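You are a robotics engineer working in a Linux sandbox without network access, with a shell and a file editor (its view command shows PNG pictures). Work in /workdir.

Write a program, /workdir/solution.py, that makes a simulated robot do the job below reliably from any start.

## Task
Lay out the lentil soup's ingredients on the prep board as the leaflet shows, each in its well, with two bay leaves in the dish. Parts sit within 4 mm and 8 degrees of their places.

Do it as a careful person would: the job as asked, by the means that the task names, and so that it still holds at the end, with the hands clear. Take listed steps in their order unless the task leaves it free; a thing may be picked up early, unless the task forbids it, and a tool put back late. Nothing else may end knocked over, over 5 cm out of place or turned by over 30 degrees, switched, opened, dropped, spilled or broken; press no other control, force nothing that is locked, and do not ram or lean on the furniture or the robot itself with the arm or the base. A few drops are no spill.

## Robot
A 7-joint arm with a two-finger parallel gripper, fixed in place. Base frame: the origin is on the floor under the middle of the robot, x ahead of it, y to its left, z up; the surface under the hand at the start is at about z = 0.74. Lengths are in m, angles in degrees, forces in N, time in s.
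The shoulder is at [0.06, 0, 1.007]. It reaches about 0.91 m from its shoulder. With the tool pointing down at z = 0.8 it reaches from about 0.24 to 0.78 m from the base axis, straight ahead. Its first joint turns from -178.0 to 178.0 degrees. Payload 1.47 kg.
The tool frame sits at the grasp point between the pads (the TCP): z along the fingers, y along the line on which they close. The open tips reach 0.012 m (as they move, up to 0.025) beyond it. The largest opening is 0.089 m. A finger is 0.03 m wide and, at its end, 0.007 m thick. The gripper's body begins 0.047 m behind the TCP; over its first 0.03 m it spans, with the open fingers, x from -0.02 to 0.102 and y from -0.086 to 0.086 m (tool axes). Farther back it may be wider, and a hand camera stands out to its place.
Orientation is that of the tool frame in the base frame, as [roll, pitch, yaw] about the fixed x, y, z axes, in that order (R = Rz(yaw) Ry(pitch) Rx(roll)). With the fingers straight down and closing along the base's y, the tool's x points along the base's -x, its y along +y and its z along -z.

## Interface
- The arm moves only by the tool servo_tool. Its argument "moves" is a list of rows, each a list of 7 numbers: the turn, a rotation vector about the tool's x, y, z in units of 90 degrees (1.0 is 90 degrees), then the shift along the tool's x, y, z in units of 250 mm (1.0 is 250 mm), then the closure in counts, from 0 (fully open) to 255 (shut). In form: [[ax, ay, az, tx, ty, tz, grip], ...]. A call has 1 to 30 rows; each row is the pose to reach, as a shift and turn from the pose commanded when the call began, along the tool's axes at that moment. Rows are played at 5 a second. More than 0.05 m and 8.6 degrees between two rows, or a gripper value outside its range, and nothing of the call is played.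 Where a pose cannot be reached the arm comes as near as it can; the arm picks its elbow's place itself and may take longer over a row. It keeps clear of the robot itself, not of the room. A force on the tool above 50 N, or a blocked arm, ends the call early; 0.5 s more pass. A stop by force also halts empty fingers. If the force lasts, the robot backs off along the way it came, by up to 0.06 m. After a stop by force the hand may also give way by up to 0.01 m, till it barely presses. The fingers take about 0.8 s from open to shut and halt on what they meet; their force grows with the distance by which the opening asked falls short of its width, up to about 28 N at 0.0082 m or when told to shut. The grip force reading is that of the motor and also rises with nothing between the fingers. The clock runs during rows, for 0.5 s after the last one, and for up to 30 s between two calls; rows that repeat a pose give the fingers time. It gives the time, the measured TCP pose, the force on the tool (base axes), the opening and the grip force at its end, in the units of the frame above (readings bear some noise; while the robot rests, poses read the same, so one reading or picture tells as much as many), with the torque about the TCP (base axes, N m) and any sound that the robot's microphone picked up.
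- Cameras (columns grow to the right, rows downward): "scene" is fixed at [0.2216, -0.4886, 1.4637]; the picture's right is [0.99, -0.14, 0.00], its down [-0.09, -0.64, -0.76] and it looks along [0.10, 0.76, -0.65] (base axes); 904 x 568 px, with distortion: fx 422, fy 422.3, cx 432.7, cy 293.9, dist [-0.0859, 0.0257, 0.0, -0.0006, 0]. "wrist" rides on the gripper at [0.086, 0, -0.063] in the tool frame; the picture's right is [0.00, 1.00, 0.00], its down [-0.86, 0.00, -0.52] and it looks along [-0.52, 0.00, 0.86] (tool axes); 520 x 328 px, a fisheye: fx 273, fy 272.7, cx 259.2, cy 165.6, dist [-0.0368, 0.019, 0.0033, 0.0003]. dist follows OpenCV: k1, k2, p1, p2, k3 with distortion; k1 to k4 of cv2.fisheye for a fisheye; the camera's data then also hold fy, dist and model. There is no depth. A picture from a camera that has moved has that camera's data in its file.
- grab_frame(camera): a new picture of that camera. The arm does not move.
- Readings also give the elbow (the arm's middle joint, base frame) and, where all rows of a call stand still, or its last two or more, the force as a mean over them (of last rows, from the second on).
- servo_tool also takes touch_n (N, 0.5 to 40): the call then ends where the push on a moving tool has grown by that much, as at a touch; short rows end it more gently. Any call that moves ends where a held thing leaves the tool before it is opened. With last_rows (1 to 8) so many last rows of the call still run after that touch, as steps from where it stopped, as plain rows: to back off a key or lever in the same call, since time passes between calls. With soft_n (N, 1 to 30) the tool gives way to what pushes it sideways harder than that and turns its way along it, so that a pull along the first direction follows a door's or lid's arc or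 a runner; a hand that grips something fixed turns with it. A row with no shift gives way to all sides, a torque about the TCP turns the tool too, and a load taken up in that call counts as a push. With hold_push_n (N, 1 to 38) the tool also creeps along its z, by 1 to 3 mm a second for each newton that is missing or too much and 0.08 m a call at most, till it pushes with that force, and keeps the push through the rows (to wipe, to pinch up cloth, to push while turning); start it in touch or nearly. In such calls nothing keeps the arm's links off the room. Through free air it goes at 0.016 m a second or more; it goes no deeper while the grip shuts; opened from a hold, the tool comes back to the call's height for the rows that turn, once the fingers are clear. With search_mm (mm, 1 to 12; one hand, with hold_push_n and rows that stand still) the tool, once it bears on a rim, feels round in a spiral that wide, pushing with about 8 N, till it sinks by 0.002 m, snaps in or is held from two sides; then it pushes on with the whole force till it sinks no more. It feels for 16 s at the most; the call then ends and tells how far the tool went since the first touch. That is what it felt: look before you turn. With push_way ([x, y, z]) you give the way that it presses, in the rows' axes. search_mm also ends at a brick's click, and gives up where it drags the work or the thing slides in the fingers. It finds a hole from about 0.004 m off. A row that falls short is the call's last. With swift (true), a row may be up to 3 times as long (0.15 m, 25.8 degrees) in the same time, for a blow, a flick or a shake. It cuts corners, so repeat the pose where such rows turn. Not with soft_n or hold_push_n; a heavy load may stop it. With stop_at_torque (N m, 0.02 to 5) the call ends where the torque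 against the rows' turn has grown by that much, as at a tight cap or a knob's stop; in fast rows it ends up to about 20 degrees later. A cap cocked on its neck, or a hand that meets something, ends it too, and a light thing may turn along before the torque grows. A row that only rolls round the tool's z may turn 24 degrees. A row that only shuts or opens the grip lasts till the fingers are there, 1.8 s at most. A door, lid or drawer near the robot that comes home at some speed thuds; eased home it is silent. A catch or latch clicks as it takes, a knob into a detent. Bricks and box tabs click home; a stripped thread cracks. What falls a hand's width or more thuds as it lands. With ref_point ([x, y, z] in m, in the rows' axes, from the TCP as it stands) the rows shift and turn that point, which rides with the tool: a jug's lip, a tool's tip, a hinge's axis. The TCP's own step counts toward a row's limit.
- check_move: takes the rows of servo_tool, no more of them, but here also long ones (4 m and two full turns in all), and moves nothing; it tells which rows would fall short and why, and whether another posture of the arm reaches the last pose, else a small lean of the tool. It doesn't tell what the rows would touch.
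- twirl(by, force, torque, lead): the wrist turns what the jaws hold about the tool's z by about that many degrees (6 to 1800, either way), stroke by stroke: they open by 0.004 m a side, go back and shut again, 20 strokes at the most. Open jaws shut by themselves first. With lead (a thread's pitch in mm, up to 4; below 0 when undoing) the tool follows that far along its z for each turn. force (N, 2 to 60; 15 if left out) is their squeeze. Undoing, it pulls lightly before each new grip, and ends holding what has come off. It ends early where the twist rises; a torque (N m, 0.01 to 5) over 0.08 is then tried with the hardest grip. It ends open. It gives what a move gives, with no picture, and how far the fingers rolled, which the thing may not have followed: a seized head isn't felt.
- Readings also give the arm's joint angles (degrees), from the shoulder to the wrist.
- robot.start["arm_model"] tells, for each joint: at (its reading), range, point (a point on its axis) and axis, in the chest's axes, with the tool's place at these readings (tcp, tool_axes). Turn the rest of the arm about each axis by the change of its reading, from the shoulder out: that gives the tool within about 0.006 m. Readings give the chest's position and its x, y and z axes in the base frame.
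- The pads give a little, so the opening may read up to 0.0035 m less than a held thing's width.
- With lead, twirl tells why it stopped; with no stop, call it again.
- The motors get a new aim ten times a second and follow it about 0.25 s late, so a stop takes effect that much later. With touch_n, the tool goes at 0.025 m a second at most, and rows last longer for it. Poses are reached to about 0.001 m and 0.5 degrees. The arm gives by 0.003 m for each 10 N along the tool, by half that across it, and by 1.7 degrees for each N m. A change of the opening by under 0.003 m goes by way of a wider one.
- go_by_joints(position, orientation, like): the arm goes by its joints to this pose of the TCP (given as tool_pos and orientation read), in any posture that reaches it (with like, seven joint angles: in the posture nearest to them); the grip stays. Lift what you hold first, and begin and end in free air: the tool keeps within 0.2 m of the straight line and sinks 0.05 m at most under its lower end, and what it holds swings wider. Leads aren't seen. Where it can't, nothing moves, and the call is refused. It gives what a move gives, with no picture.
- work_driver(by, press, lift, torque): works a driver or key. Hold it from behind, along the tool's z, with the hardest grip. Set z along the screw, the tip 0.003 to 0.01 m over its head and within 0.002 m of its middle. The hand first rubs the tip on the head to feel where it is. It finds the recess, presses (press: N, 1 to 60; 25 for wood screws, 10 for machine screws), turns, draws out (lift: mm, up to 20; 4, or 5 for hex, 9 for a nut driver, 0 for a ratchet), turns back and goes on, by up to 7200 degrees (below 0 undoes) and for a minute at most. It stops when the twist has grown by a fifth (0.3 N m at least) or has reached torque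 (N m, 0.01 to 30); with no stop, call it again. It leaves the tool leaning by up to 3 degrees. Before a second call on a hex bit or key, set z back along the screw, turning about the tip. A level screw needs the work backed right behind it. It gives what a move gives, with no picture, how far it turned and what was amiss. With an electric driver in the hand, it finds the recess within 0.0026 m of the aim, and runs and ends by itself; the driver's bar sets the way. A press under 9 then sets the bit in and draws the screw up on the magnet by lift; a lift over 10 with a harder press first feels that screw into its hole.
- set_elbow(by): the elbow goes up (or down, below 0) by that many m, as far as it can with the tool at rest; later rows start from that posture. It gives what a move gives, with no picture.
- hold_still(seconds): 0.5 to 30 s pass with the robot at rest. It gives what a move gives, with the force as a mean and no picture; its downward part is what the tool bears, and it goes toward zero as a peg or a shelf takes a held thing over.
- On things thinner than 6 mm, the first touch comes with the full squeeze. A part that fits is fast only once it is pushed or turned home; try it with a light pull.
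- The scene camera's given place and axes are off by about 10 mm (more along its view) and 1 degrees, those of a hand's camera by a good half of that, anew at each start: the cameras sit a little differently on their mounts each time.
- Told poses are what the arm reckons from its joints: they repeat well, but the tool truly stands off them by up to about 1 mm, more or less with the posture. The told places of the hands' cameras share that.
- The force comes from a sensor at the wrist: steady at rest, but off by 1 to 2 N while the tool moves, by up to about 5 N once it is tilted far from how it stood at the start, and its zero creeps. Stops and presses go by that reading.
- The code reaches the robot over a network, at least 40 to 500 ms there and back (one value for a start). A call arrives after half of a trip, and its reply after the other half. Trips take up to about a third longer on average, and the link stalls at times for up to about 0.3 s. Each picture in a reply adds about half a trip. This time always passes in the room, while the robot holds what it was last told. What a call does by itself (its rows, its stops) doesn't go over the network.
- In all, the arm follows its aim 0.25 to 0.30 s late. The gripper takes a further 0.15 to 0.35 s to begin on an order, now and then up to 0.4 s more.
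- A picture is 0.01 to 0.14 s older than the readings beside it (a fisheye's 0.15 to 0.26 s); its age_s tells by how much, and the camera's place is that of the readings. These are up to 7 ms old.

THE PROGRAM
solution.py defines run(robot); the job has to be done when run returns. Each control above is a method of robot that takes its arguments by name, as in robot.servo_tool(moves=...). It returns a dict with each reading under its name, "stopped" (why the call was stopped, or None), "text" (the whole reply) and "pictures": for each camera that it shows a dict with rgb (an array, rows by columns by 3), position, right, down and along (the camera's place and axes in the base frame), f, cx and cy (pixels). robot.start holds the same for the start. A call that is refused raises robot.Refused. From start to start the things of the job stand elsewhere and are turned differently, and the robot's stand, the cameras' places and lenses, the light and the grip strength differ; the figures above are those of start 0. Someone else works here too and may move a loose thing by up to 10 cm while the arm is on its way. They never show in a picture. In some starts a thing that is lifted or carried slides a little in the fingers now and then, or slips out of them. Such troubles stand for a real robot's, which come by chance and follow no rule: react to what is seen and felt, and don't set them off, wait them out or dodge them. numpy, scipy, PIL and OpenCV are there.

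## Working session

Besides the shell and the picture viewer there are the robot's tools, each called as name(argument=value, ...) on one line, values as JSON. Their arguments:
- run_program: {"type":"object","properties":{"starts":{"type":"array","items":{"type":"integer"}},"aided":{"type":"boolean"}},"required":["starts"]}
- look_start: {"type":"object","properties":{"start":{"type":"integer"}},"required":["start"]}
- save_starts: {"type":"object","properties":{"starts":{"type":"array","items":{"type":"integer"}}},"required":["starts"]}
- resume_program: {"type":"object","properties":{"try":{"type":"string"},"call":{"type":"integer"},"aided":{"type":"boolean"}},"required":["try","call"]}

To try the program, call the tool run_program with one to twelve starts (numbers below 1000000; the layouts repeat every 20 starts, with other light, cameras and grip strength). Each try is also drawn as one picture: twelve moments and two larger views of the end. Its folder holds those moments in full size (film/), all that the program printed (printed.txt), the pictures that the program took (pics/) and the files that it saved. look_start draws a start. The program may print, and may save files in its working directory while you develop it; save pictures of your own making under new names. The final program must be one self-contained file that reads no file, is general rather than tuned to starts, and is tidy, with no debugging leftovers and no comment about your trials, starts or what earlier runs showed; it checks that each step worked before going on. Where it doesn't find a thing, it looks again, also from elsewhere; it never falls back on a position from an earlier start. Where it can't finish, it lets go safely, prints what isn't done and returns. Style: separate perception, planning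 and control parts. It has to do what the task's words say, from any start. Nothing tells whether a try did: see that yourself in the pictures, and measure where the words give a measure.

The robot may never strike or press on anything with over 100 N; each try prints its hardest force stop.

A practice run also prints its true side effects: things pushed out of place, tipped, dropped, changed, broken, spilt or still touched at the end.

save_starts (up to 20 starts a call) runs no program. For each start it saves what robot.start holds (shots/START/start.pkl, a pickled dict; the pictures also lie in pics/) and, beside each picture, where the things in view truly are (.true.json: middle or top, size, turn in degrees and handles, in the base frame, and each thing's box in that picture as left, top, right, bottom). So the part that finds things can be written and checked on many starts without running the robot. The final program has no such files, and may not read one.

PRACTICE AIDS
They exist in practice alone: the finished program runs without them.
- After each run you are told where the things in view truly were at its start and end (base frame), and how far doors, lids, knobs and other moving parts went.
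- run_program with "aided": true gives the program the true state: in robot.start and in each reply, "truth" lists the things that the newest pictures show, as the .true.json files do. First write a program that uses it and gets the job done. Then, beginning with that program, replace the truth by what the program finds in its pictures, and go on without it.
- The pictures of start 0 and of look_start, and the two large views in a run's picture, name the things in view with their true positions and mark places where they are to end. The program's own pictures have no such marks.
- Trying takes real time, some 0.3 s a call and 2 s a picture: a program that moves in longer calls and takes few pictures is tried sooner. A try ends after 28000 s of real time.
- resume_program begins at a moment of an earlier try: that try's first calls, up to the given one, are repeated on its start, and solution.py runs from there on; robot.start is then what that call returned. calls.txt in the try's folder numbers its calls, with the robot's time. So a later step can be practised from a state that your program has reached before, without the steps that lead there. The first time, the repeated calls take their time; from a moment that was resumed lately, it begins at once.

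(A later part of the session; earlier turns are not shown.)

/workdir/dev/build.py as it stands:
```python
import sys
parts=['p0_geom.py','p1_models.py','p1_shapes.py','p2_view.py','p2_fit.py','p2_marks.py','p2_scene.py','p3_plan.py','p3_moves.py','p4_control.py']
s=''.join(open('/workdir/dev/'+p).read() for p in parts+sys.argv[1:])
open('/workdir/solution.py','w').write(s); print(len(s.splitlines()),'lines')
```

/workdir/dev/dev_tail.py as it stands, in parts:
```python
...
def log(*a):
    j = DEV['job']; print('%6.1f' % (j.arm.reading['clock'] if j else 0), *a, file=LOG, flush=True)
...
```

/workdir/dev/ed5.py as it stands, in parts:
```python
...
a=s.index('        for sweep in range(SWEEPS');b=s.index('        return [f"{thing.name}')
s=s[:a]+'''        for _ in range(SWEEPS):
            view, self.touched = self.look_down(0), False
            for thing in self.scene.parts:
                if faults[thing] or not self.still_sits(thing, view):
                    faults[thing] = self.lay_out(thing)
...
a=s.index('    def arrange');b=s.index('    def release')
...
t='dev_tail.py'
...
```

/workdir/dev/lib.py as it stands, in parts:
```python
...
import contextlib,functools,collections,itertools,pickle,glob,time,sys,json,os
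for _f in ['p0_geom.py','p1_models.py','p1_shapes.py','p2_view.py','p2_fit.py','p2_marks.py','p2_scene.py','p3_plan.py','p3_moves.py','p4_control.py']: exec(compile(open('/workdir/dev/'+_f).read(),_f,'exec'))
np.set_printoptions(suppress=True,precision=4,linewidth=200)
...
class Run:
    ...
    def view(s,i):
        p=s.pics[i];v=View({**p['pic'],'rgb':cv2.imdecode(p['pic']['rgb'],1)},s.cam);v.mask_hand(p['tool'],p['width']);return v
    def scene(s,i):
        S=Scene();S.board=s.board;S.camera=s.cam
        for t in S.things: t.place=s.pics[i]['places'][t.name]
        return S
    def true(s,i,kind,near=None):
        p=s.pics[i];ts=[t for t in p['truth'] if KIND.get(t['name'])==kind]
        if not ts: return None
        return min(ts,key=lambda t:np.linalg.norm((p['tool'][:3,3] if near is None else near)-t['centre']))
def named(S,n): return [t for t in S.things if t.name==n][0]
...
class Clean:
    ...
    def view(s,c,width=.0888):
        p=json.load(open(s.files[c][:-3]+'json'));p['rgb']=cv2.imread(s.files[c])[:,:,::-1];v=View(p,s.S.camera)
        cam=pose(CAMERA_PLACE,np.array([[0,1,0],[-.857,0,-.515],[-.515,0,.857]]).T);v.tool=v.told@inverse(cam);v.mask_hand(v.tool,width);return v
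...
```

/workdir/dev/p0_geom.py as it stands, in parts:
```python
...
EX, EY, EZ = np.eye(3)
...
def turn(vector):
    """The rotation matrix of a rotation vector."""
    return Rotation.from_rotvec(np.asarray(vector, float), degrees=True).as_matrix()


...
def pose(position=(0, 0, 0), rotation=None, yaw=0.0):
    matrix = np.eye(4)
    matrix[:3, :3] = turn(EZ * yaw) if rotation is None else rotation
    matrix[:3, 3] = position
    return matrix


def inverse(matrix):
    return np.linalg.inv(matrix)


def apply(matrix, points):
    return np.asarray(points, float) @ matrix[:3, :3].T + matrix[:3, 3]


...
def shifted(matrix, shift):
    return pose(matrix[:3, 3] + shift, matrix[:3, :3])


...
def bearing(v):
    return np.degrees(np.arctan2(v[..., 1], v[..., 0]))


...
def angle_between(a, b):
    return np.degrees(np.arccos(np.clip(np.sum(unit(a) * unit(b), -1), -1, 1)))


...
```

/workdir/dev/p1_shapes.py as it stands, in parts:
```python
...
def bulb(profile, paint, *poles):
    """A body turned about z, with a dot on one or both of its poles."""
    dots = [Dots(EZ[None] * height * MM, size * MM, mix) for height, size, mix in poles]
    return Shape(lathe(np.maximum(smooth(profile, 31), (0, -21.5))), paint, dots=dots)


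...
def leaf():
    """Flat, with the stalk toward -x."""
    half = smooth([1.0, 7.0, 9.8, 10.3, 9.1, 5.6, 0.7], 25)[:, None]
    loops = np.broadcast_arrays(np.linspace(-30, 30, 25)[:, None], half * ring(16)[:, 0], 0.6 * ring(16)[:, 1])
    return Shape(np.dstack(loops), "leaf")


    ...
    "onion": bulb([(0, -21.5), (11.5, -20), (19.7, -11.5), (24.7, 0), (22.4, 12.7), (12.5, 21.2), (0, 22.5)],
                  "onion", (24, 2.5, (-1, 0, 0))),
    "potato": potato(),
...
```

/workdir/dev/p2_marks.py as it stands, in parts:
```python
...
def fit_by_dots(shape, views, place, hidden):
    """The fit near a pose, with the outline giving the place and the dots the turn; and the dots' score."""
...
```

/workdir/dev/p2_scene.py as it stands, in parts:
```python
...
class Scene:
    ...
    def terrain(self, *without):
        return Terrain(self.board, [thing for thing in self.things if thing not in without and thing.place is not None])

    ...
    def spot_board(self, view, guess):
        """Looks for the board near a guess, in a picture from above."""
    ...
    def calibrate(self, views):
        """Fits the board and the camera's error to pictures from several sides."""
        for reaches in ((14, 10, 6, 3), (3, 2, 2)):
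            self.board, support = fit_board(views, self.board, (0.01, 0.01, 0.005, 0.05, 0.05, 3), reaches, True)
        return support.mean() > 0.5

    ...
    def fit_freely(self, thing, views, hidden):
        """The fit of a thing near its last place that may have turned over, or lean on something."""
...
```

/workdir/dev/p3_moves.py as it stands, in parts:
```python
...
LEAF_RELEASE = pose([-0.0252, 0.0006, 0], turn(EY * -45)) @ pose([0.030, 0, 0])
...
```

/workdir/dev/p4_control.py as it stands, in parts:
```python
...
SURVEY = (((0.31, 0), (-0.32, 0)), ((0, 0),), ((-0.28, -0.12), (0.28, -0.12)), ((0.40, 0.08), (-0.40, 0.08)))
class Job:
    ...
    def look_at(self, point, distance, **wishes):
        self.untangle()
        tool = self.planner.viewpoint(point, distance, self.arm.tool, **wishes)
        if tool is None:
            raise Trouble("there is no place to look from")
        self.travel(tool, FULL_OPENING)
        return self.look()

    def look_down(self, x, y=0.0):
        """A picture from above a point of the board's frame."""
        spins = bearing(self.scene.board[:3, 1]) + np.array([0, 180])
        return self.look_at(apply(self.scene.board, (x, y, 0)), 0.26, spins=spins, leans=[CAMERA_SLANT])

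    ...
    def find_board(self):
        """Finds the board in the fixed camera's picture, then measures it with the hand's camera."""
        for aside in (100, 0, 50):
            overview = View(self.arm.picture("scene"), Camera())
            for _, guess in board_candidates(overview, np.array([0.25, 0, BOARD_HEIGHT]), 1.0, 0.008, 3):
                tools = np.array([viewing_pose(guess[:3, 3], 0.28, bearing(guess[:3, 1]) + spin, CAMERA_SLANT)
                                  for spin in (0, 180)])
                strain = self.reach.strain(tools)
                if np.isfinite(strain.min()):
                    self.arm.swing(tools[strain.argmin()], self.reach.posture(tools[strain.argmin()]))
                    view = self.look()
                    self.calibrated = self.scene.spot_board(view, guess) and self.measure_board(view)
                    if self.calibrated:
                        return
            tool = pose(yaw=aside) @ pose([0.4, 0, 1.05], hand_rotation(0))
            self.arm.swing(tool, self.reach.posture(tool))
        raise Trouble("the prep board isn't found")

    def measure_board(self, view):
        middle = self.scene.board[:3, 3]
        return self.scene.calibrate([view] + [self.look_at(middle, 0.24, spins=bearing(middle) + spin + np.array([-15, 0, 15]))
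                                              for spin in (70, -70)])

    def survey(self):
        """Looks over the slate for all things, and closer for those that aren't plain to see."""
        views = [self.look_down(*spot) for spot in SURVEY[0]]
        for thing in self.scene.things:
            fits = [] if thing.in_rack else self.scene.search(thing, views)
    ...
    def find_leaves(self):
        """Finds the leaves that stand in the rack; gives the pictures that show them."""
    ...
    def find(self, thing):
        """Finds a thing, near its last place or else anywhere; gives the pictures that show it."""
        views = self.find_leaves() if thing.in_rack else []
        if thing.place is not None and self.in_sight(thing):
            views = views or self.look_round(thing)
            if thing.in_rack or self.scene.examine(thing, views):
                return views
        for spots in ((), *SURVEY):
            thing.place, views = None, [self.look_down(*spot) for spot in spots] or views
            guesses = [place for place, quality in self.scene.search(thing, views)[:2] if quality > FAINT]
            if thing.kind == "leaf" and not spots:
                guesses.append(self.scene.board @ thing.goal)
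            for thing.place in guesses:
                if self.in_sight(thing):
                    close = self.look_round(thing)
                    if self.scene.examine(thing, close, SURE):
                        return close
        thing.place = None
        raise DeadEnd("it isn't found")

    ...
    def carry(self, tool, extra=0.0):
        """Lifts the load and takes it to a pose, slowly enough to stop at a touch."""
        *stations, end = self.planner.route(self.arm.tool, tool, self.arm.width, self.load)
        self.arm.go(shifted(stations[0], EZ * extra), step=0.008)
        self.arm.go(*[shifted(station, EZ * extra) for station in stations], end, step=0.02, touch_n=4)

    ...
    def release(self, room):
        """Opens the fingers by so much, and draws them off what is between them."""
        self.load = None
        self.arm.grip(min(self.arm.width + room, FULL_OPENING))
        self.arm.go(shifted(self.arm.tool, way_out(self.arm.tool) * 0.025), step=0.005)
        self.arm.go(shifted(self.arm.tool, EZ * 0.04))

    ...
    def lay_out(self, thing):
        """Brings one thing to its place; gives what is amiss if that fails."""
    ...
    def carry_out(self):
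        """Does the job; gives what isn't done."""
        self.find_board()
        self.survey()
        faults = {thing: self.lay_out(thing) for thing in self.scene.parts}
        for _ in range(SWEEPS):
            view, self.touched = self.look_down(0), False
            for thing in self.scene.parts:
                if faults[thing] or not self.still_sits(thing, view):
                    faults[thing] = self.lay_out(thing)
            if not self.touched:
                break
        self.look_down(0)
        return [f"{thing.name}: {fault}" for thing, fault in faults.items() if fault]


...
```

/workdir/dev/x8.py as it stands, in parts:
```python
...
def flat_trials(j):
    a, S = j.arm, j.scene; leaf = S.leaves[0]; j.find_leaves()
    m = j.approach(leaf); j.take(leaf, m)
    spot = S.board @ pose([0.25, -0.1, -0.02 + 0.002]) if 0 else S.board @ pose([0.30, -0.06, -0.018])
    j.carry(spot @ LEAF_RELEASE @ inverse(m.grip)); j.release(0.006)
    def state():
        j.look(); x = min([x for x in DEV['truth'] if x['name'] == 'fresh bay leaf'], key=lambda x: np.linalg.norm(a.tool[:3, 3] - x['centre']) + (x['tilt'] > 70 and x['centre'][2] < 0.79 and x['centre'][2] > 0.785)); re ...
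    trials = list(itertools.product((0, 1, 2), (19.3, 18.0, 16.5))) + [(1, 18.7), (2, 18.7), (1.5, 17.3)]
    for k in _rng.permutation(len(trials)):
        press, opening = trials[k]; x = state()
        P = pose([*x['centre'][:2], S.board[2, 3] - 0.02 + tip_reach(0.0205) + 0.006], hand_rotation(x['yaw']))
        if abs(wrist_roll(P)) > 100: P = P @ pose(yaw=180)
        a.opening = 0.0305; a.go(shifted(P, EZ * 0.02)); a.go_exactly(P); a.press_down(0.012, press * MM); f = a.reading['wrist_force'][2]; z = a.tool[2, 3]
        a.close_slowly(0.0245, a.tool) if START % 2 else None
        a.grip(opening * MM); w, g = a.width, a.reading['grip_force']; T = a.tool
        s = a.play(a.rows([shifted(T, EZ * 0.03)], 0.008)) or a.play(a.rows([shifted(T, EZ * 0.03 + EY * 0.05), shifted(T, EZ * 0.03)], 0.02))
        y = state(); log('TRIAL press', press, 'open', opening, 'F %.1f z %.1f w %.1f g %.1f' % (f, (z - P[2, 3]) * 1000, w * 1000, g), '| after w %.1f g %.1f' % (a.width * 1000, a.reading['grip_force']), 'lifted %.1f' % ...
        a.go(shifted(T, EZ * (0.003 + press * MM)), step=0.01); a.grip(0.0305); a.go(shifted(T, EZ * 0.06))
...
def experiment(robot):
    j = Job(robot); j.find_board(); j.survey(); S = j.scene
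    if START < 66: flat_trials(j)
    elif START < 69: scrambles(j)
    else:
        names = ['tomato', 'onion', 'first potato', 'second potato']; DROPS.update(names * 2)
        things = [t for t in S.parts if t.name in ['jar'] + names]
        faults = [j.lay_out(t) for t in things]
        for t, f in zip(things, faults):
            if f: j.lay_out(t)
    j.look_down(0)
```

View /workdir/v/a.png

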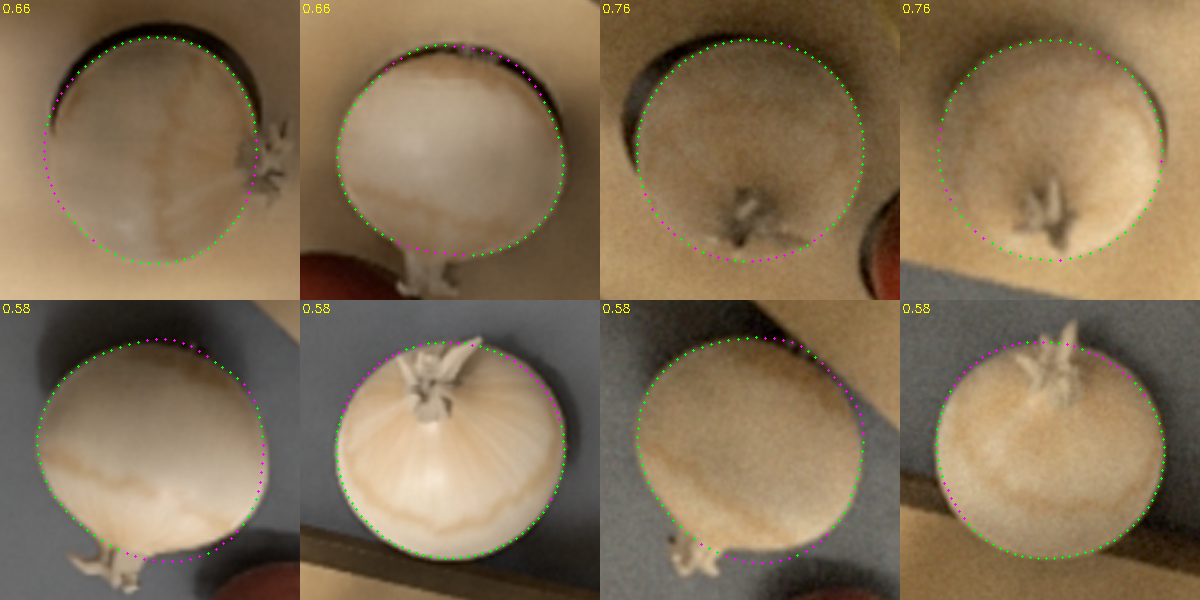

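```bash
cd /workdir/dev && python3 - <<'EOF'
def sub(f,a,b):
    s=open(f).read(); assert s.count(a)==1,(f,a,s.count(a)); open(f,'w').write(s.replace(a,b))
f='p4_control.py'
sub(f,'''            if thing.kind == "leaf" and not spots:
                guesses.append(self.scene.board @ thing.goal)
''','''            if thing.kind in ("leaf", "onion") and not spots:  # these are hard to make out in their places
                guesses.insert(0, self.scene.board @ thing.goal)
''')
sub(f,'''        """Finds the board in the fixed camera's picture, then measures it with the hand's camera."""''','''        """Finds the board in the fixed camera's picture and measures it; gives pictures of the slate's ends."""''')
sub(f,'''                    self.calibrated = self.scene.spot_board(view, guess) and self.measure_board(view)
                    if self.calibrated:
                        return
''','''                    ends = self.scene.spot_board(view, guess) and self.measure_board(view)
                    if ends:
                        self.calibrated = True
                        return ends
''')
sub(f,'''        middle = self.scene.board[:3, 3]
        return self.scene.calibrate([view] + [self.look_at(middle, 0.24, spins=bearing(middle) + spin + np.array([-15, 0, 15]))
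                                              for spin in (70, -70)])

    def survey(self):
        """Looks over the slate for all things, and closer for those that aren't plain to see."""
        views = [self.look_down(*spot) for spot in SURVEY[0]]
''','''        """Calibrates on the board from three sides, then also from over the slate's ends; gives the last pictures."""
        middle = self.scene.board[:3, 3]
        views = [view] + [self.look_at(middle, 0.24, spins=bearing(middle) + spin + np.array([-15, 0, 15]))
                          for spin in (70, -70)]
        ends = [self.look_down(*spot) for spot in SURVEY[0]] if self.scene.calibrate(views) else []
        return ends if ends and self.scene.calibrate(views + ends) else []

    def survey(self, views):
        """Looks for all things in pictures of the slate, and closer for those that aren't plain to see."""
''')
sub(f,'''        self.find_board()
        self.survey()
''','''        self.survey(self.find_board())
''')
EOF
cat > t40.py <<'EOF'
from lib import *
import re
cases=[]
for d in sorted(glob.glob('/workdir/runs/02[46]*')):
    n=os.path.basename(d)
    if not os.path.exists(d+'/log.pkl'): continue
    ex=re.findall(r'examine #(\d+) onion \[.*?\] \((\S+) (\S+) (\S+) y(\S+) t(\d+)\) TRUE\((\S+) (\S+) (\S+) y(\S+) t(\d+)',open(d+'/log.txt').read())
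    if not ex: continue
    R=Run(n)
    for i,*g in ex:
        i=int(i);S=R.scene(i);t=named(S,'onion');T=R.true(i,'onion')
        if T['tilt']<8 and sum(c[0]['tilt']<8 for c in cases)>5: continue
        V=[R.view(i-1),R.view(i)];h=S.terrain(t).hidden
        f=S.fit_freely(t,V,h)
        if f.quality>.4: cases.append((T,V,h,f.place,n,i))
cases.append(None);cases.pop()
print([(c[4],c[5],c[0]['tilt']) for c in cases])
def trial(prof,dz,ds=2.5):
    sh=bulb(prof,'onion',(dz,ds,(-1,0,0)));out=[]
    for T,V,h,P,n,i in cases:
        f,s=fit_by_dots(sh,V,P,h);f,s=fit_by_dots(sh,V,f.place,h)
        out.append((f.quality,s,angle_between(f.place[:3,2],EZ)-T['tilt'],np.linalg.norm(apply(f.place,EZ*.0045)-T['centre'])*1000,T['tilt']))
    out=np.array(out);k=out[:,4]>8
    print(prof[3:],dz,ds,'tilted',out[k,:4].mean(0).round(2),np.abs(out[k,2]).mean().round(1),'upright',out[~k,:4].mean(0).round(2),flush=True)
base=[(0,-21.5),(11.5,-20),(19.7,-11.5)]
for top in ([(24.7,0),(22.4,12.7),(12.5,21.2),(0,22.5)],[(24.7,0),(21.8,11.5),(11.5,19),(0,22.5)],[(24.7,0),(21,10.5),(10.5,17.5),(0,22.5)],[(24.7,0),(22,10.5),(12,17.5),(0,21.5)]):
    for dz in (22,24,27): trial(base+top,dz)
EOF
time python3 t40.py
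```

```text
[('024_start52', 44, 0), ('024_start53', 38, 0), ('024_start53', 88, 0), ('024_start54', 48, 0), ('024_start55', 43, 0), ('024_start55', 48, 0), ('024_start59', 39, 59), ('026_start71', 32, 49)]
[(24.7, 0), (22.4, 12.7), (12.5, 21.2), (0, 22.5)] 22 2.5 tilted [ 0.56  0.11 19.95  1.02] 19.9 upright [ 0.83  0.12 10.53  1.06]
[(24.7, 0), (22.4, 12.7), (12.5, 21.2), (0, 22.5)] 24 2.5 tilted [ 0.57  0.12 14.99  0.99] 15.0 upright [0.84 0.13 9.05 1.13]
[(24.7, 0), (22.4, 12.7), (12.5, 21.2), (0, 22.5)] 27 2.5 tilted [0.59 0.14 9.04 0.93] 9.0 upright [0.87 0.15 5.32 1.09]
[(24.7, 0), (21.8, 11.5), (11.5, 19), (0, 22.5)] 22 2.5 tilted [ 0.56  0.11 19.11  1.14] 19.1 upright [ 0.73  0.12 10.71  1.03]
[(24.7, 0), (21.8, 11.5), (11.5, 19), (0, 22.5)] 24 2.5 tilted [ 0.55  0.12 12.98  1.04] 13.0 upright [0.76 0.14 6.87 1.34]
[(24.7, 0), (21.8, 11.5), (11.5, 19), (0, 22.5)] 27 2.5 tilted [0.62 0.12 5.77 1.14] 5.8 upright [0.79 0.17 3.3  1.35]
[(24.7, 0), (21, 10.5), (10.5, 17.5), (0, 22.5)] 22 2.5 tilted [ 0.55  0.11 18.34  1.07] 18.3 upright [0.62 0.12 9.16 1.61]
[(24.7, 0), (21, 10.5), (10.5, 17.5), (0, 22.5)] 24 2.5 tilted [ 0.55  0.12 13.42  0.91] 13.4 upright [0.65 0.13 9.55 1.47]
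[(24.7, 0), (21, 10.5), (10.5, 17.5), (0, 22.5)] 27 2.5 tilted [0.57 0.12 4.56 1.08] 4.6 upright [0.66 0.16 4.92 1.82]
[(24.7, 0), (22, 10.5), (12, 17.5), (0, 21.5)] 22 2.5 tilted [ 0.57  0.12 19.43  0.83] 19.4 upright [0.69 0.12 9.06 1.14]
[(24.7, 0), (22, 10.5), (12, 17.5), (0, 21.5)] 24 2.5 tilted [ 0.56  0.12 13.29  0.66] 13.3 upright [0.71 0.14 7.7  1.47]
[(24.7, 0), (22, 10.5), (12, 17.5), (0, 21.5)] 27 2.5 tilted [0.59 0.12 5.42 0.83] 5.4 upright [0.72 0.17 2.94 1.78]
real	0m33.525s
user	0m34.227s
sys	0m0.586s
```

```bash
cd /workdir/dev && python3 - <<'EOF'
s=open('t40.py').read()
s=s[:s.index('for top in')].replace(">5: continue",">13: continue")+'''for top in ([(24.7,0),(22.4,12.7),(12.5,21.2),(0,22.5)],[(24.7,0),(22.4,12.3),(12,20.2),(0,22.5)],[(24.7,0),(22.7,12),(11.5,20),(0,23.5)]):
    for dz,ds in ((24,2.5),(27,2.5),(28.5,2.5),(30,2.5),(28.5,3.2),(28.5,2)): trial(base+top,dz,ds)
'''
open('t40.py','w').write(s)
EOF
time python3 t40.py
```

```text
[('024_start52', 44, 0), ('024_start53', 38, 0), ('024_start53', 88, 0), ('024_start54', 48, 0), ('024_start55', 43, 0), ('024_start55', 48, 0), ('024_start56', 40, 0), ('024_start57', 44, 0), ('024_start58', 44, 0), ('024_start59', 39, 59), ('024_start60', 44, 0), ('024_start61', 44, 0), ('026_start69', 42, 0), ('026_start69', 46, 3), ('026_start69', 51, 0), ('026_start71', 32, 49)]
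[(24.7, 0), (22.4, 12.7), (12.5, 21.2), (0, 22.5)] 24 2.5 tilted [ 0.57  0.12 14.99  0.99] 15.0 upright [0.83 0.12 7.95 1.29]
[(24.7, 0), (22.4, 12.7), (12.5, 21.2), (0, 22.5)] 27 2.5 tilted [0.59 0.14 9.04 0.93] 9.0 upright [0.86 0.15 5.33 1.25]
[(24.7, 0), (22.4, 12.7), (12.5, 21.2), (0, 22.5)] 28.5 2.5 tilted [0.58 0.14 6.28 0.94] 6.3 upright [0.87 0.16 4.08 1.26]
[(24.7, 0), (22.4, 12.7), (12.5, 21.2), (0, 22.5)] 30 2.5 tilted [0.61 0.14 3.24 0.85] 3.2 upright [0.87 0.17 2.73 1.28]
[(24.7, 0), (22.4, 12.7), (12.5, 21.2), (0, 22.5)] 28.5 3.2 tilted [0.59 0.13 6.08 0.95] 6.1 upright [0.87 0.15 2.56 1.28]
[(24.7, 0), (22.4, 12.7), (12.5, 21.2), (0, 22.5)] 28.5 2 tilted [0.59 0.14 5.92 0.94] 5.9 upright [0.86 0.16 4.98 1.26]
[(24.7, 0), (22.4, 12.3), (12, 20.2), (0, 22.5)] 24 2.5 tilted [ 0.54  0.13 14.28  1.53] 14.3 upright [0.81 0.12 7.82 1.22]
[(24.7, 0), (22.4, 12.3), (12, 20.2), (0, 22.5)] 27 2.5 tilted [0.57 0.14 8.37 1.71] 8.4 upright [0.85 0.15 5.12 1.12]
[(24.7, 0), (22.4, 12.3), (12, 20.2), (0, 22.5)] 28.5 2.5 tilted [0.59 0.14 4.97 1.74] 5.0 upright [0.87 0.16 3.73 1.12]
[(24.7, 0), (22.4, 12.3), (12, 20.2), (0, 22.5)] 30 2.5 tilted [0.57 0.14 1.81 1.78] 2.6 upright [0.87 0.16 2.61 1.13]
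[(24.7, 0), (22.4, 12.3), (12, 20.2), (0, 22.5)] 28.5 3.2 tilted [0.58 0.13 4.73 1.74] 4.7 upright [0.87 0.15 2.53 1.13]
[(24.7, 0), (22.4, 12.3), (12, 20.2), (0, 22.5)] 28.5 2 tilted [0.59 0.14 4.54 1.68] 4.5 upright [0.85 0.16 4.28 1.14]
[(24.7, 0), (22.7, 12), (11.5, 20), (0, 23.5)] 24 2.5 tilted [ 0.52  0.13 13.72  1.73] 13.7 upright [0.81 0.12 8.08 1.36]
[(24.7, 0), (22.7, 12), (11.5, 20), (0, 23.5)] 27 2.5 tilted [0.53 0.14 7.48 1.86] 7.5 upright [0.84 0.15 5.15 1.28]
[(24.7, 0), (22.7, 12), (11.5, 20), (0, 23.5)] 28.5 2.5 tilted [0.55 0.14 4.72 1.85] 4.7 upright [0.85 0.16 3.96 1.28]
[(24.7, 0), (22.7, 12), (11.5, 20), (0, 23.5)] 30 2.5 tilted [0.56 0.14 2.26 1.95] 3.0 upright [0.86 0.16 2.67 1.27]
[(24.7, 0), (22.7, 12), (11.5, 20), (0, 23.5)] 28.5 3.2 tilted [0.56 0.13 4.2  1.93] 4.2 upright [0.87 0.15 2.63 1.26]
[(24.7, 0), (22.7, 12), (11.5, 20), (0, 23.5)] 28.5 2 tilted [0.56 0.14 4.57 1.81] 4.6 upright [0.84 0.16 4.85 1.28]
real	1m15.671s
user	1m16.526s
sys	0m1.070s
```

```bash
cd /workdir/dev && python3 - <<'EOF'
def sub(f,a,b):
    s=open(f).read(); assert s.count(a)==1,(f,a,s.count(a)); open(f,'w').write(s.replace(a,b))
sub('p1_shapes.py','"onion", (24, 2.5, (-1, 0, 0))),','"onion", (30, 3, (-1, 0, 0))),')
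f='x8.py'
sub(f,'''    spot = S.board @ pose([0.25, -0.1, -0.02 + 0.002]) if 0 else S.board @ pose([0.30, -0.06, -0.018])
    j.carry(spot @ LEAF_RELEASE @ inverse(m.grip)); j.release(0.006)
''','''    spot = apply(S.board, (0.255, -0.075, -0.02 + 0.034))
    j.carry(shifted(pose(leaf.middle) @ pose(rotation=S.board[:3, :3] @ turn(EY * -12) @ S.board[:3, :3].T) @ pose(-leaf.middle) @ m.pick, spot - leaf.middle)); j.release(0.02)
''')
sub(f,"j.find_board(); j.survey(); S","j.survey(j.find_board()); S")
sub(f,"START < 66","START < 76")
sub(f,"START < 69","START < 0")
EOF
python3 build.py dev_tail.py x8.py
```

```text
2082 lines
```

run_program(starts=[73,74], aided=true)

```text
start 73: the program ran to its end; ended at 313 s after 191 calls; force stops 0; side effects: none; picture: runs/027_start73/film.png
truly, at the start (base frame, m): prep board middle [0.528, 0.222, 0.762], turned -45.0 degrees; sausage link middle [0.199, 0.452, 0.766], turned 41.0 degrees; squash quarter middle [0.415, 0.491, 0.772], turned -37.0 degrees; baby potato middle [0.219, 0.374, 0.772], turned 25.0 degrees; baby potato middle [0.293, 0.334, 0.772], turned 60.0 degrees; pearl onion middle [0.323, 0.568, 0.778], turned -25.0 degrees; salad tomato middle [0.323, 0.434, 0.774], turned -45.0 degrees; lentil jar middle [0.786, 0.119, 0.795], turned -45.0 degrees; oregano tin middle [0.829, -0.036, 0.771], turned -45.0 degrees; cumin tin middle [0.712, 0.059, 0.771], turned -45.0 degrees; coriander tin middle [0.853, 0.059, 0.771], turned -45.0 degrees; herb dish middle [0.643, -0.034, 0.766], turned -45.0 degrees; fresh bay leaf middle [0.708, -0.121, 0.787], turned -50.0 degrees; fresh bay leaf middle [0.736, -0.15, 0.787], turned -50.0 degrees; slate board middle [0.528, 0.222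, 0.759], turned -45.0 degrees
truly, at the end (base frame, m): prep board middle [0.528, 0.222, 0.762], turned -45.0 degrees; sausage link middle [0.199, 0.452, 0.766], turned 41.0 degrees; squash quarter middle [0.415, 0.491, 0.772], turned -37.0 degrees; baby potato middle [0.219, 0.374, 0.772], turned 25.0 degrees; baby potato middle [0.293, 0.334, 0.772], turned 60.0 degrees; pearl onion middle [0.323, 0.568, 0.778], turned -25.0 degrees; salad tomato middle [0.323, 0.434, 0.774], turned -45.0 degrees; lentil jar middle [0.786, 0.119, 0.795], turned -45.0 degrees; oregano tin middle [0.829, -0.036, 0.771], turned -45.0 degrees; cumin tin middle [0.712, 0.059, 0.771], turned -45.0 degrees; coriander tin middle [0.853, 0.059, 0.771], turned -45.0 degrees; herb dish middle [0.636, -0.026, 0.766], turned -47.0 degrees; fresh bay leaf middle [0.636, -0.035, 0.758], turned -166.0 degrees; fresh bay leaf middle [0.736, -0.15, 0.787], turned -53.0 degrees; slate board middle [0.528, 0.222, 0.759], turned -45.0 degrees; recipe leaflet middle [0.721, 0.465, 0.873], turned -48.0 degrees

start 74: the program ran to its end; ended at 117 s after 46 calls; force stops 0; side effects: none; picture: runs/027_start74/film.png
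truly, at the start (base frame, m): prep board middle [0.528, 0.222, 0.762], turned -45.0 degrees; sausage link middle [0.199, 0.452, 0.766], turned 41.0 degrees; squash quarter middle [0.415, 0.491, 0.772], turned -37.0 degrees; baby potato middle [0.219, 0.374, 0.772], turned 25.0 degrees; baby potato middle [0.293, 0.334, 0.772], turned 60.0 degrees; pearl onion middle [0.323, 0.568, 0.778], turned -25.0 degrees; salad tomato middle [0.323, 0.434, 0.774], turned -45.0 degrees; lentil jar middle [0.786, 0.119, 0.795], turned -45.0 degrees; oregano tin middle [0.829, -0.036, 0.771], turned -45.0 degrees; cumin tin middle [0.712, 0.059, 0.771], turned -45.0 degrees; coriander tin middle [0.853, 0.059, 0.771], turned -45.0 degrees; herb dish middle [0.643, -0.034, 0.766], turned -45.0 degrees; fresh bay leaf middle [0.708, -0.121, 0.787], turned -50.0 degrees; fresh bay leaf middle [0.736, -0.15, 0.787], turned -50.0 degrees; slate board middle [0.528, 0.222, 0.759], turned -45.0 degrees; paprika tin middle [0.772, 0.013, 0.771], turned -45.0 degrees
truly, at the end (base frame, m): prep board middle [0.528, 0.222, 0.762], turned -45.0 degrees; sausage link middle [0.199, 0.452, 0.766], turned 41.0 degrees; squash quarter middle [0.415, 0.491, 0.772], turned -37.0 degrees; baby potato middle [0.219, 0.374, 0.772], turned 25.0 degrees; baby potato middle [0.293, 0.334, 0.772], turned 60.0 degrees; pearl onion middle [0.323, 0.568, 0.778], turned -25.0 degrees; salad tomato middle [0.323, 0.434, 0.774], turned -45.0 degrees; lentil jar middle [0.786, 0.119, 0.795], turned -45.0 degrees; oregano tin middle [0.829, -0.036, 0.771], turned -45.0 degrees; cumin tin middle [0.712, 0.059, 0.771], turned -45.0 degrees; coriander tin middle [0.853, 0.059, 0.771], turned -45.0 degrees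; herb dish middle [0.641, -0.026, 0.771], turned -42.0 degrees; fresh bay leaf middle [0.63, -0.014, 0.76], turned -144.0 degrees; fresh bay leaf middle [0.736, -0.15, 0.787], turned -50.0 degrees; paprika tin middle [0.772, 0.013, 0.771], turned -45.0 degrees; slate board middle [0.528, 0.222, 0.759], turned -45.0 degrees
wn(0.012, press * MM); f = a.reading['wrist_force'][2]; z = a.tool[2, 3]
                                                     ~~~~~~~~~~~~^^^
  File "solution.py", line 1940, in g
    try: r = f(self, *a, **k)
             ~^^^^^^^^^^^^^^^
  File "solution.py", line 1541, in go_exactly
    self.go(tool, step=0.01)
    ~~~~~~~^^^^^^^^^^^^^^^^^
  File "solution.py", line 2015, in _go
    try: return _go0(self, *stations, **k)
                ~~~~^^^^^^^^^^^^^^^^^^^^^^
  File "solution.py", line 1536, in go
    raise Trouble(stopped or "the arm fell short")
<run_path>.Trouble: the arm fell short
```

```bash
cd /workdir/dev && python3 - <<'EOF'
def sub(f,a,b):
    s=open(f).read(); assert s.count(a)==1,(f,a,s.count(a)); open(f,'w').write(s.replace(a,b))
f='x8.py'
sub(f,"leaf = S.leaves[0]; j.find_leaves()","leaf = S.leaves[0]; j.lay_out(S.dish); j.find_leaves()")
sub(f,"START < 76","START < 78")
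EOF
python3 build.py dev_tail.py x8.py; grep "board \[" /workdir/runs/027*/log.txt
```

```text
2082 lines
/workdir/runs/027_start73/log.txt:  15.9 board [0.5281 0.2224 0.7719] -44.95 cam [-1.63  0.52 -4.45  0.29  0.25 -0.18] [80.625    75.183105 69.03076 ] True
/workdir/runs/027_start73/log.txt:  25.4 board [0.528  0.2223 0.7728] -45.19 cam [-0.89  1.15 -4.96  0.32  0.08  0.01] [80.625    75.183105 69.03076 ] True
/workdir/runs/027_start74/log.txt:  15.8 board [0.5282 0.2216 0.7721] -44.75 cam [-3.24  2.72 11.38 -0.19 -0.41  0.21] [59.960938 59.03125  59.060547] True
/workdir/runs/027_start74/log.txt:  25.1 board [0.5282 0.2216 0.7723] -45.02 cam [-2.97  2.91 11.23 -0.17 -0.48  0.47] [59.960938 59.03125  59.060547] True
```

run_program(starts=[75,76], aided=true)

```text
start 75: the program ran to its end; ended at 398 s after 226 calls; force stops 0; side effects: none; picture: runs/028_start75/film.png
truly, at the start (base frame, m): prep board middle [0.543, 0.224, 0.762], turned -45.0 degrees; sausage link middle [0.213, 0.454, 0.766], turned 41.0 degrees; squash quarter middle [0.429, 0.493, 0.772], turned -37.0 degrees; baby potato middle [0.233, 0.376, 0.772], turned 25.0 degrees; baby potato middle [0.307, 0.336, 0.772], turned 60.0 degrees; pearl onion middle [0.337, 0.57, 0.778], turned -25.0 degrees; salad tomato middle [0.337, 0.436, 0.774], turned -45.0 degrees; lentil jar middle [0.801, 0.122, 0.795], turned -45.0 degrees; oregano tin middle [0.844, -0.033, 0.771], turned -45.0 degrees; cumin tin middle [0.727, 0.062, 0.771], turned -45.0 degrees; coriander tin middle [0.868, 0.062, 0.771], turned -45.0 degrees; herb dish middle [0.658, -0.032, 0.766], turned -45.0 degrees; fresh bay leaf middle [0.723, -0.118, 0.787], turned -50.0 degrees; fresh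 bay leaf middle [0.751, -0.147, 0.787], turned -49.0 degrees; slate board middle [0.543, 0.224, 0.759], turned -45.0 degrees
truly, at the end (base frame, m): prep board middle [0.543, 0.224, 0.762], turned -45.0 degrees; sausage link middle [0.213, 0.454, 0.766], turned 41.0 degrees; squash quarter middle [0.429, 0.493, 0.772], turned -37.0 degrees; baby potato middle [0.233, 0.376, 0.772], turned 25.0 degrees; baby potato middle [0.307, 0.336, 0.772], turned 60.0 degrees; pearl onion middle [0.337, 0.57, 0.778], turned -25.0 degrees; salad tomato middle [0.337, 0.436, 0.774], turned -45.0 degrees; lentil jar middle [0.801, 0.122, 0.795], turned -45.0 degrees; oregano tin middle [0.844, -0.033, 0.771], turned -45.0 degrees; cumin tin middle [0.727, 0.062, 0.771], turned -45.0 degrees; coriander tin middle [0.868, 0.062, 0.771], turned -45.0 degrees; herb dish middle [0.583, 0.085, 0.774], turned -44.0 degrees; fresh bay leaf middle [0.629, -0.024, 0.754], turned -172.0 degrees; fresh bay leaf middle [0.751, -0.147, 0.787], turned -55.0 degrees; slate board middle [0.543, 0.224, 0.759], turned -45.0 degrees; recipe leaflet middle [0.743, 0.437, 0.873], turned -45.0 degrees

start 76: the program ran to its end; ended at 350 s after 204 calls; force stops 0; side effects: none; picture: runs/028_start76/film.png
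truly, at the start (base frame, m): prep board middle [0.528, 0.222, 0.762], turned -45.0 degrees; sausage link middle [0.199, 0.452, 0.766], turned 41.0 degrees; squash quarter middle [0.415, 0.491, 0.772], turned -37.0 degrees; baby potato middle [0.219, 0.374, 0.772], turned 25.0 degrees; baby potato middle [0.293, 0.334, 0.772], turned 60.0 degrees; pearl onion middle [0.323, 0.568, 0.778], turned -25.0 degrees; salad tomato middle [0.323, 0.434, 0.774], turned -45.0 degrees; lentil jar middle [0.786, 0.119, 0.795], turned -45.0 degrees; oregano tin middle [0.829, -0.036, 0.771], turned -45.0 degrees; cumin tin middle [0.712, 0.059, 0.771], turned -45.0 degrees; coriander tin middle [0.853, 0.059, 0.771], turned -45.0 degrees; herb dish middle [0.643, -0.034, 0.766], turned -45.0 degrees; fresh bay leaf middle [0.708, -0.121, 0.787], turned -50.0 degrees; fresh bay leaf middle [0.736, -0.15, 0.787], turned -50.0 degrees
truly, at the end (base frame, m): prep board middle [0.528, 0.222, 0.762], turned -45.0 degrees; sausage link middle [0.199, 0.452, 0.766], turned 41.0 degrees; squash quarter middle [0.415, 0.491, 0.772], turned -37.0 degrees; baby potato middle [0.219, 0.374, 0.772], turned 25.0 degrees; baby potato middle [0.293, 0.334, 0.772], turned 60.0 degrees; pearl onion middle [0.323, 0.568, 0.778], turned -25.0 degrees; salad tomato middle [0.323, 0.434, 0.774], turned -45.0 degrees; lentil jar middle [0.786, 0.119, 0.795], turned -45.0 degrees; oregano tin middle [0.829, -0.036, 0.771], turned -45.0 degrees; cumin tin middle [0.712, 0.059, 0.771], turned -45.0 degrees; coriander tin middle [0.853, 0.059, 0.771], turned -45.0 degrees; herb dish middle [0.568, 0.082, 0.774], turned -45.0 degrees; fresh bay leaf middle [0.613, -0.007, 0.754], turned -134.0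 degrees; fresh bay leaf middle [0.736, -0.15, 0.787], turned -55.0 degrees; slate board middle [0.528, 0.222, 0.759], turned -45.0 degrees; paprika tin middle [0.772, 0.013, 0.771], turned -45.0 degrees
```

```bash
grep -h "TRIAL\|TROUBLE\|Error\|SHORT" /workdir/runs/028*/log.txt | cut -c1-220
```

```text
 178.1 TRIAL press 1 open 18.0 F 2.6 z -6.3 w 17.2 g 5.2 | after w 17.2 g 4.2 lifted 33.0 tilt 175 151 in tool [ 0.   0.7 19.9] None
 197.1 TRIAL press 2 open 18.0 F 4.1 z -6.4 w 18.9 g 2.3 | after w 18.0 g 0.1 lifted 0.0 tilt 177 175 in tool [-0.9 -0.3 54.4] None
 218.0 TRIAL press 1.5 open 17.3 F 2.6 z -6.3 w 18.0 g 0.7 | after w 17.7 g 0.0 lifted 0.0 tilt 175 177 in tool [-2.2  1.8 53.3] None
 238.9 TRIAL press 1 open 18.7 F 2.6 z -6.1 w 16.3 g 1.7 | after w 18.4 g 0.1 lifted 0.0 tilt 177 175 in tool [-1.1  2.4 54.5] None
 257.3 TRIAL press 2 open 19.3 F 4.0 z -6.2 w 22.4 g 2.7 | after w 19.6 g 0.1 lifted 0.0 tilt 175 175 in tool [ 0.   0.7 23.3] stopped in row 1: the held thing left the tool; th
 277.1 TRIAL press 2 open 18.7 F 4.0 z -6.2 w 19.2 g 1.0 | after w 19.2 g 0.7 lifted 31.0 tilt 176 169 in tool [-1.5  0.7 22.8] None
 295.2 TRIAL press 1 open 19.3 F 2.4 z -6.0 w 17.7 g 3.2 | after w 19.6 g 0.0 lifted 0.0 tilt 175 175 in tool [ 0.1  2.7 54.2] None
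 313.3 TRIAL press 0 open 16.5 F 0.2 z -6.2 w 17.2 g 1.2 | after w 16.3 g 0.0 lifted 0.0 tilt 175 176 in tool [-2.9 -1.5 53.2] None
 332.4 TRIAL press 0 open 18.0 F 0.6 z -6.3 w 18.0 g 0.2 | after w 18.0 g 0.1 lifted 0.0 tilt 176 175 in tool [ 0.  -0.3 53.3] None
 351.2 TRIAL press 2 open 16.5 F 4.1 z -6.3 w 18.0 g 4.3 | after w 16.3 g 0.1 lifted 0.0 tilt 175 175 in tool [-0.9  0.1 31.6] stopped in row 3: the held thing left the tool; th
 372.2 TRIAL press 0 open 19.3 F 0.3 z -6.1 w 19.2 g 0.6 | after w 19.2 g 0.0 lifted 0.0 tilt 175 175 in tool [-0.8  0.4 53.3] None
 390.1 TRIAL press 1 open 16.5 F 2.6 z -6.2 w 14.5 g 1.3 | after w 16.8 g 0.0 lifted 0.0 tilt 175 175 in tool [-1.1  2.3 54.1] None
 155.2 TRIAL press 2 open 19.3 F 4.1 z -6.8 w 19.2 g 1.2 | after w 19.2 g 0.5 lifted 32.0 tilt 175 154 in tool [-2.6  0.1 20.5] None
 175.3 TRIAL press 2 open 18.0 F 4.0 z -6.6 w 19.6 g 6.1 | after w 19.6 g 5.9 lifted 30.0 tilt 175 175 in tool [-2.2 -0.  23.2] None
 192.1 TRIAL press 0 open 19.3 F 0.0 z -6.5 w 19.6 g 1.1 | after w 19.2 g 0.0 lifted 0.0 tilt 175 175 in tool [-1.6  0.5 53.1] None
 211.6 TRIAL press 1 open 18.0 F 2.4 z -6.7 w 19.9 g 4.0 | after w 19.6 g 4.1 lifted 30.0 tilt 175 172 in tool [ 0.2  0.1 23.2] None
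 225.9 TRIAL press 1 open 18.7 F 2.6 z -6.6 w 19.9 g 3.2 | after w 18.8 g 0.2 lifted 0.0 tilt 175 175 in tool [-0.6 -0.1 32.7] stopped in row 3: the held thing left the tool; th
 243.2 TRIAL press 2 open 18.7 F 4.0 z -6.8 w 19.2 g 1.6 | after w 18.8 g 0.1 lifted 0.0 tilt 175 177 in tool [-1.6 -0.  52.9] None
 260.0 TRIAL press 1.5 open 17.3 F 3.8 z -6.6 w 19.9 g 6.9 | after w 19.9 g 6.3 lifted 29.0 tilt 177 177 in tool [-0.6  0.1 23.7] None
 279.7 TRIAL press 1 open 19.3 F 2.3 z -6.5 w 18.8 g 0.1 | after w 19.2 g 0.1 lifted 0.0 tilt 177 175 in tool [ 0.2  2.1 55.5] None
 296.6 TRIAL press 0 open 16.5 F 0.0 z -6.6 w 19.2 g 6.6 | after w 19.2 g 6.0 lifted 31.0 tilt 175 171 in tool [-0.9 -0.6 23. ] None
 313.4 TRIAL press 0 open 18.0 F 0.1 z -6.6 w 18.4 g 0.1 | after w 18.4 g 0.1 lifted 0.0 tilt 175 3 in tool [ 3.5 -1.6 53.2] None
 327.8 TRIAL press 1 open 16.5 F 2.3 z -6.8 w 17.7 g 4.4 | after w 16.0 g 0.0 lifted 0.0 tilt 3 3 in tool [-0.5 -2.  29.2] stopped in row 3: the held thing left the tool; th
 342.6 TRIAL press 2 open 16.5 F 3.8 z -6.7 w 18.4 g 5.5 | after w 16.3 g 0.1 lifted 0.0 tilt 3 3 in tool [ 2.  -0.1 29.1] stopped in row 3: the held thing left the tool; th
```

```bash
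cd /workdir/dev && awk 'length>120{print FILENAME":"FNR": "length": "$0}' p*.py; python3 build.py >/dev/null; python3 - <<'EOF'
import ast,re
s=open('/workdir/solution.py').read();t=ast.parse(s)
names=set()
for n in ast.walk(t):
    if isinstance(n,(ast.FunctionDef,ast.ClassDef)): names.add(n.name)
    if isinstance(n,ast.Name) and isinstance(n.ctx,ast.Store): names.add(n.id)
    if isinstance(n,ast.Attribute) and isinstance(n.ctx,ast.Store): names.add(n.attr)
    if isinstance(n,ast.arg): names.add(n.arg)
print([n for n in names if len(re.findall(r'\b'+n+r'\b',s))<2])
for f in ast.walk(t):
    if isinstance(f,ast.FunctionDef):
        st={n.id for n in ast.walk(f) if isinstance(n,ast.Name) and isinstance(n.ctx,ast.Store)}|{a.arg for a in f.args.args}
        ld={n.id for n in ast.walk(f) if isinstance(n,ast.Name) and isinstance(n.ctx,ast.Load)}
        if st-ld-{'_','self'}: print(f.name,st-ld)
EOF
```

```text
p1_shapes.py:6: 123:     Overlapping runs of rows make convex pieces.  A label is a disc on the top face: radius, height and the paint round it.
p1_shapes.py:102: 122:     faces = [np.linspace(a, b, 5, axis=1)[:, 1:-1] for a, b in ((outer[:, -1], inner[:, 0]), (inner[:, -1], outer[:, 0]))]
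p1_shapes.py:125: 128:                   (27.8, 41.5, "gold"), (26.4, 42.8, "gold"), (22, 42.8, "gold"), (0, 42.8, "paper"), label=(22, 42.8, "gold")),
p2_fit.py:24: 124:         self.offsets = (offsets[1:-1] + 0.25 * peak * (before - after) / np.minimum(before - 2 * here + after, -1e-6))[keep]
p2_fit.py:111: 123:         free = np.array([all(cv2.pointPolygonTest(hull, tuple(pixel), True) < 0.3 for hull in others) for pixel in pixels])
p2_fit.py:125: 125:     return [Trace(view, place, points[ok], normals[ok], reach, paints) for (points, normals, paints), ok in zip(lines, free)]
p2_marks.py:72: 122:         if angle_between(place[:3, 2], view.eye - place[:3, 3]) < 55 and sample(view.usable, pixels[inside]).min() > 0.99:
p2_scene.py:186: 130:                     fits.append(Fit(place, quality * alone * min(1.25 * share_seen(thing.shape, place, view, terrain.hidden), 1)))
p2_scene.py:205: 124:                 fit = best_fit(fit_shape(leaf.shape, views, start, IN_SLOT, hidden, self.board[:3, :3]) for start in starts)
p2_scene.py:216: 128:             starts.append(search_pose(shape, views, scatter(seeds, TUMBLED * 1.5, 1000 // len(seeds), random), TUMBLED, hidden))
p2_scene.py:224: 123:         starts = [pose(place[:3, 3], thing.place[:3, :3]), place, *rough_turns(shape, place, views, ANY_TURNS, hidden, 10)]
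p2_scene.py:250: 126:             sunk = np.min(apply(fit.place, thing.shape.spots)[:, 2]) < np.min(apply(resting, thing.shape.spots)[:, 2]) - 0.004
p2_scene.py:272: 121:         places = sorted((fit.place for fit in fits if fit.quality > LIKELY), key=lambda p: -p[:3, 3] @ self.board[:3, 1])
p2_scene.py:293: 123:             place = fit_shape(thing.shape, views, place, (0.003, 0.003, 0.003, 20, 0.5, 3), lower_half, axes, (3, 2)).place
p2_scene.py:302: 121:             if thing.place is not None and thing.kind != "leaf" and 0 < np.linalg.norm(thing.middle - near.middle) < 0.2:
p3_moves.py:123: 122:         prices = np.where(free[0], 80 - 5 * np.sum(free, 0) + np.linalg.norm(points - here[:3, 3], axis=1) / 0.05, np.inf)
p3_moves.py:159: 125:         crowded = np.minimum(*(self.crowding(terrain, drawn_back(picks, back), opening, terms.margin) for back in (0, give)))
p3_moves.py:179: 122:                 best = Move(hold, opening, pick[index], inverse(pick[index]) @ place, targets[target[index]]), cost[index]
p3_moves.py:248: 121:             needed = np.maximum(tools[:, 2, 3] + margin - terrain.headroom(carried(tools, points), margin).min(1), floor)
p4_control.py:318: 122:         return self.scene.board_in([view]) @ move.target @ pose(rotation=turn(EX * -thing.roll)) @ inverse(self.load.grip)
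p4_control.py:384: 124:             self.scene.measure_roll(thing, [self.look_at(thing.middle, 0.19, spins=spins + side, leans=[-24], without=thing)
[]
```

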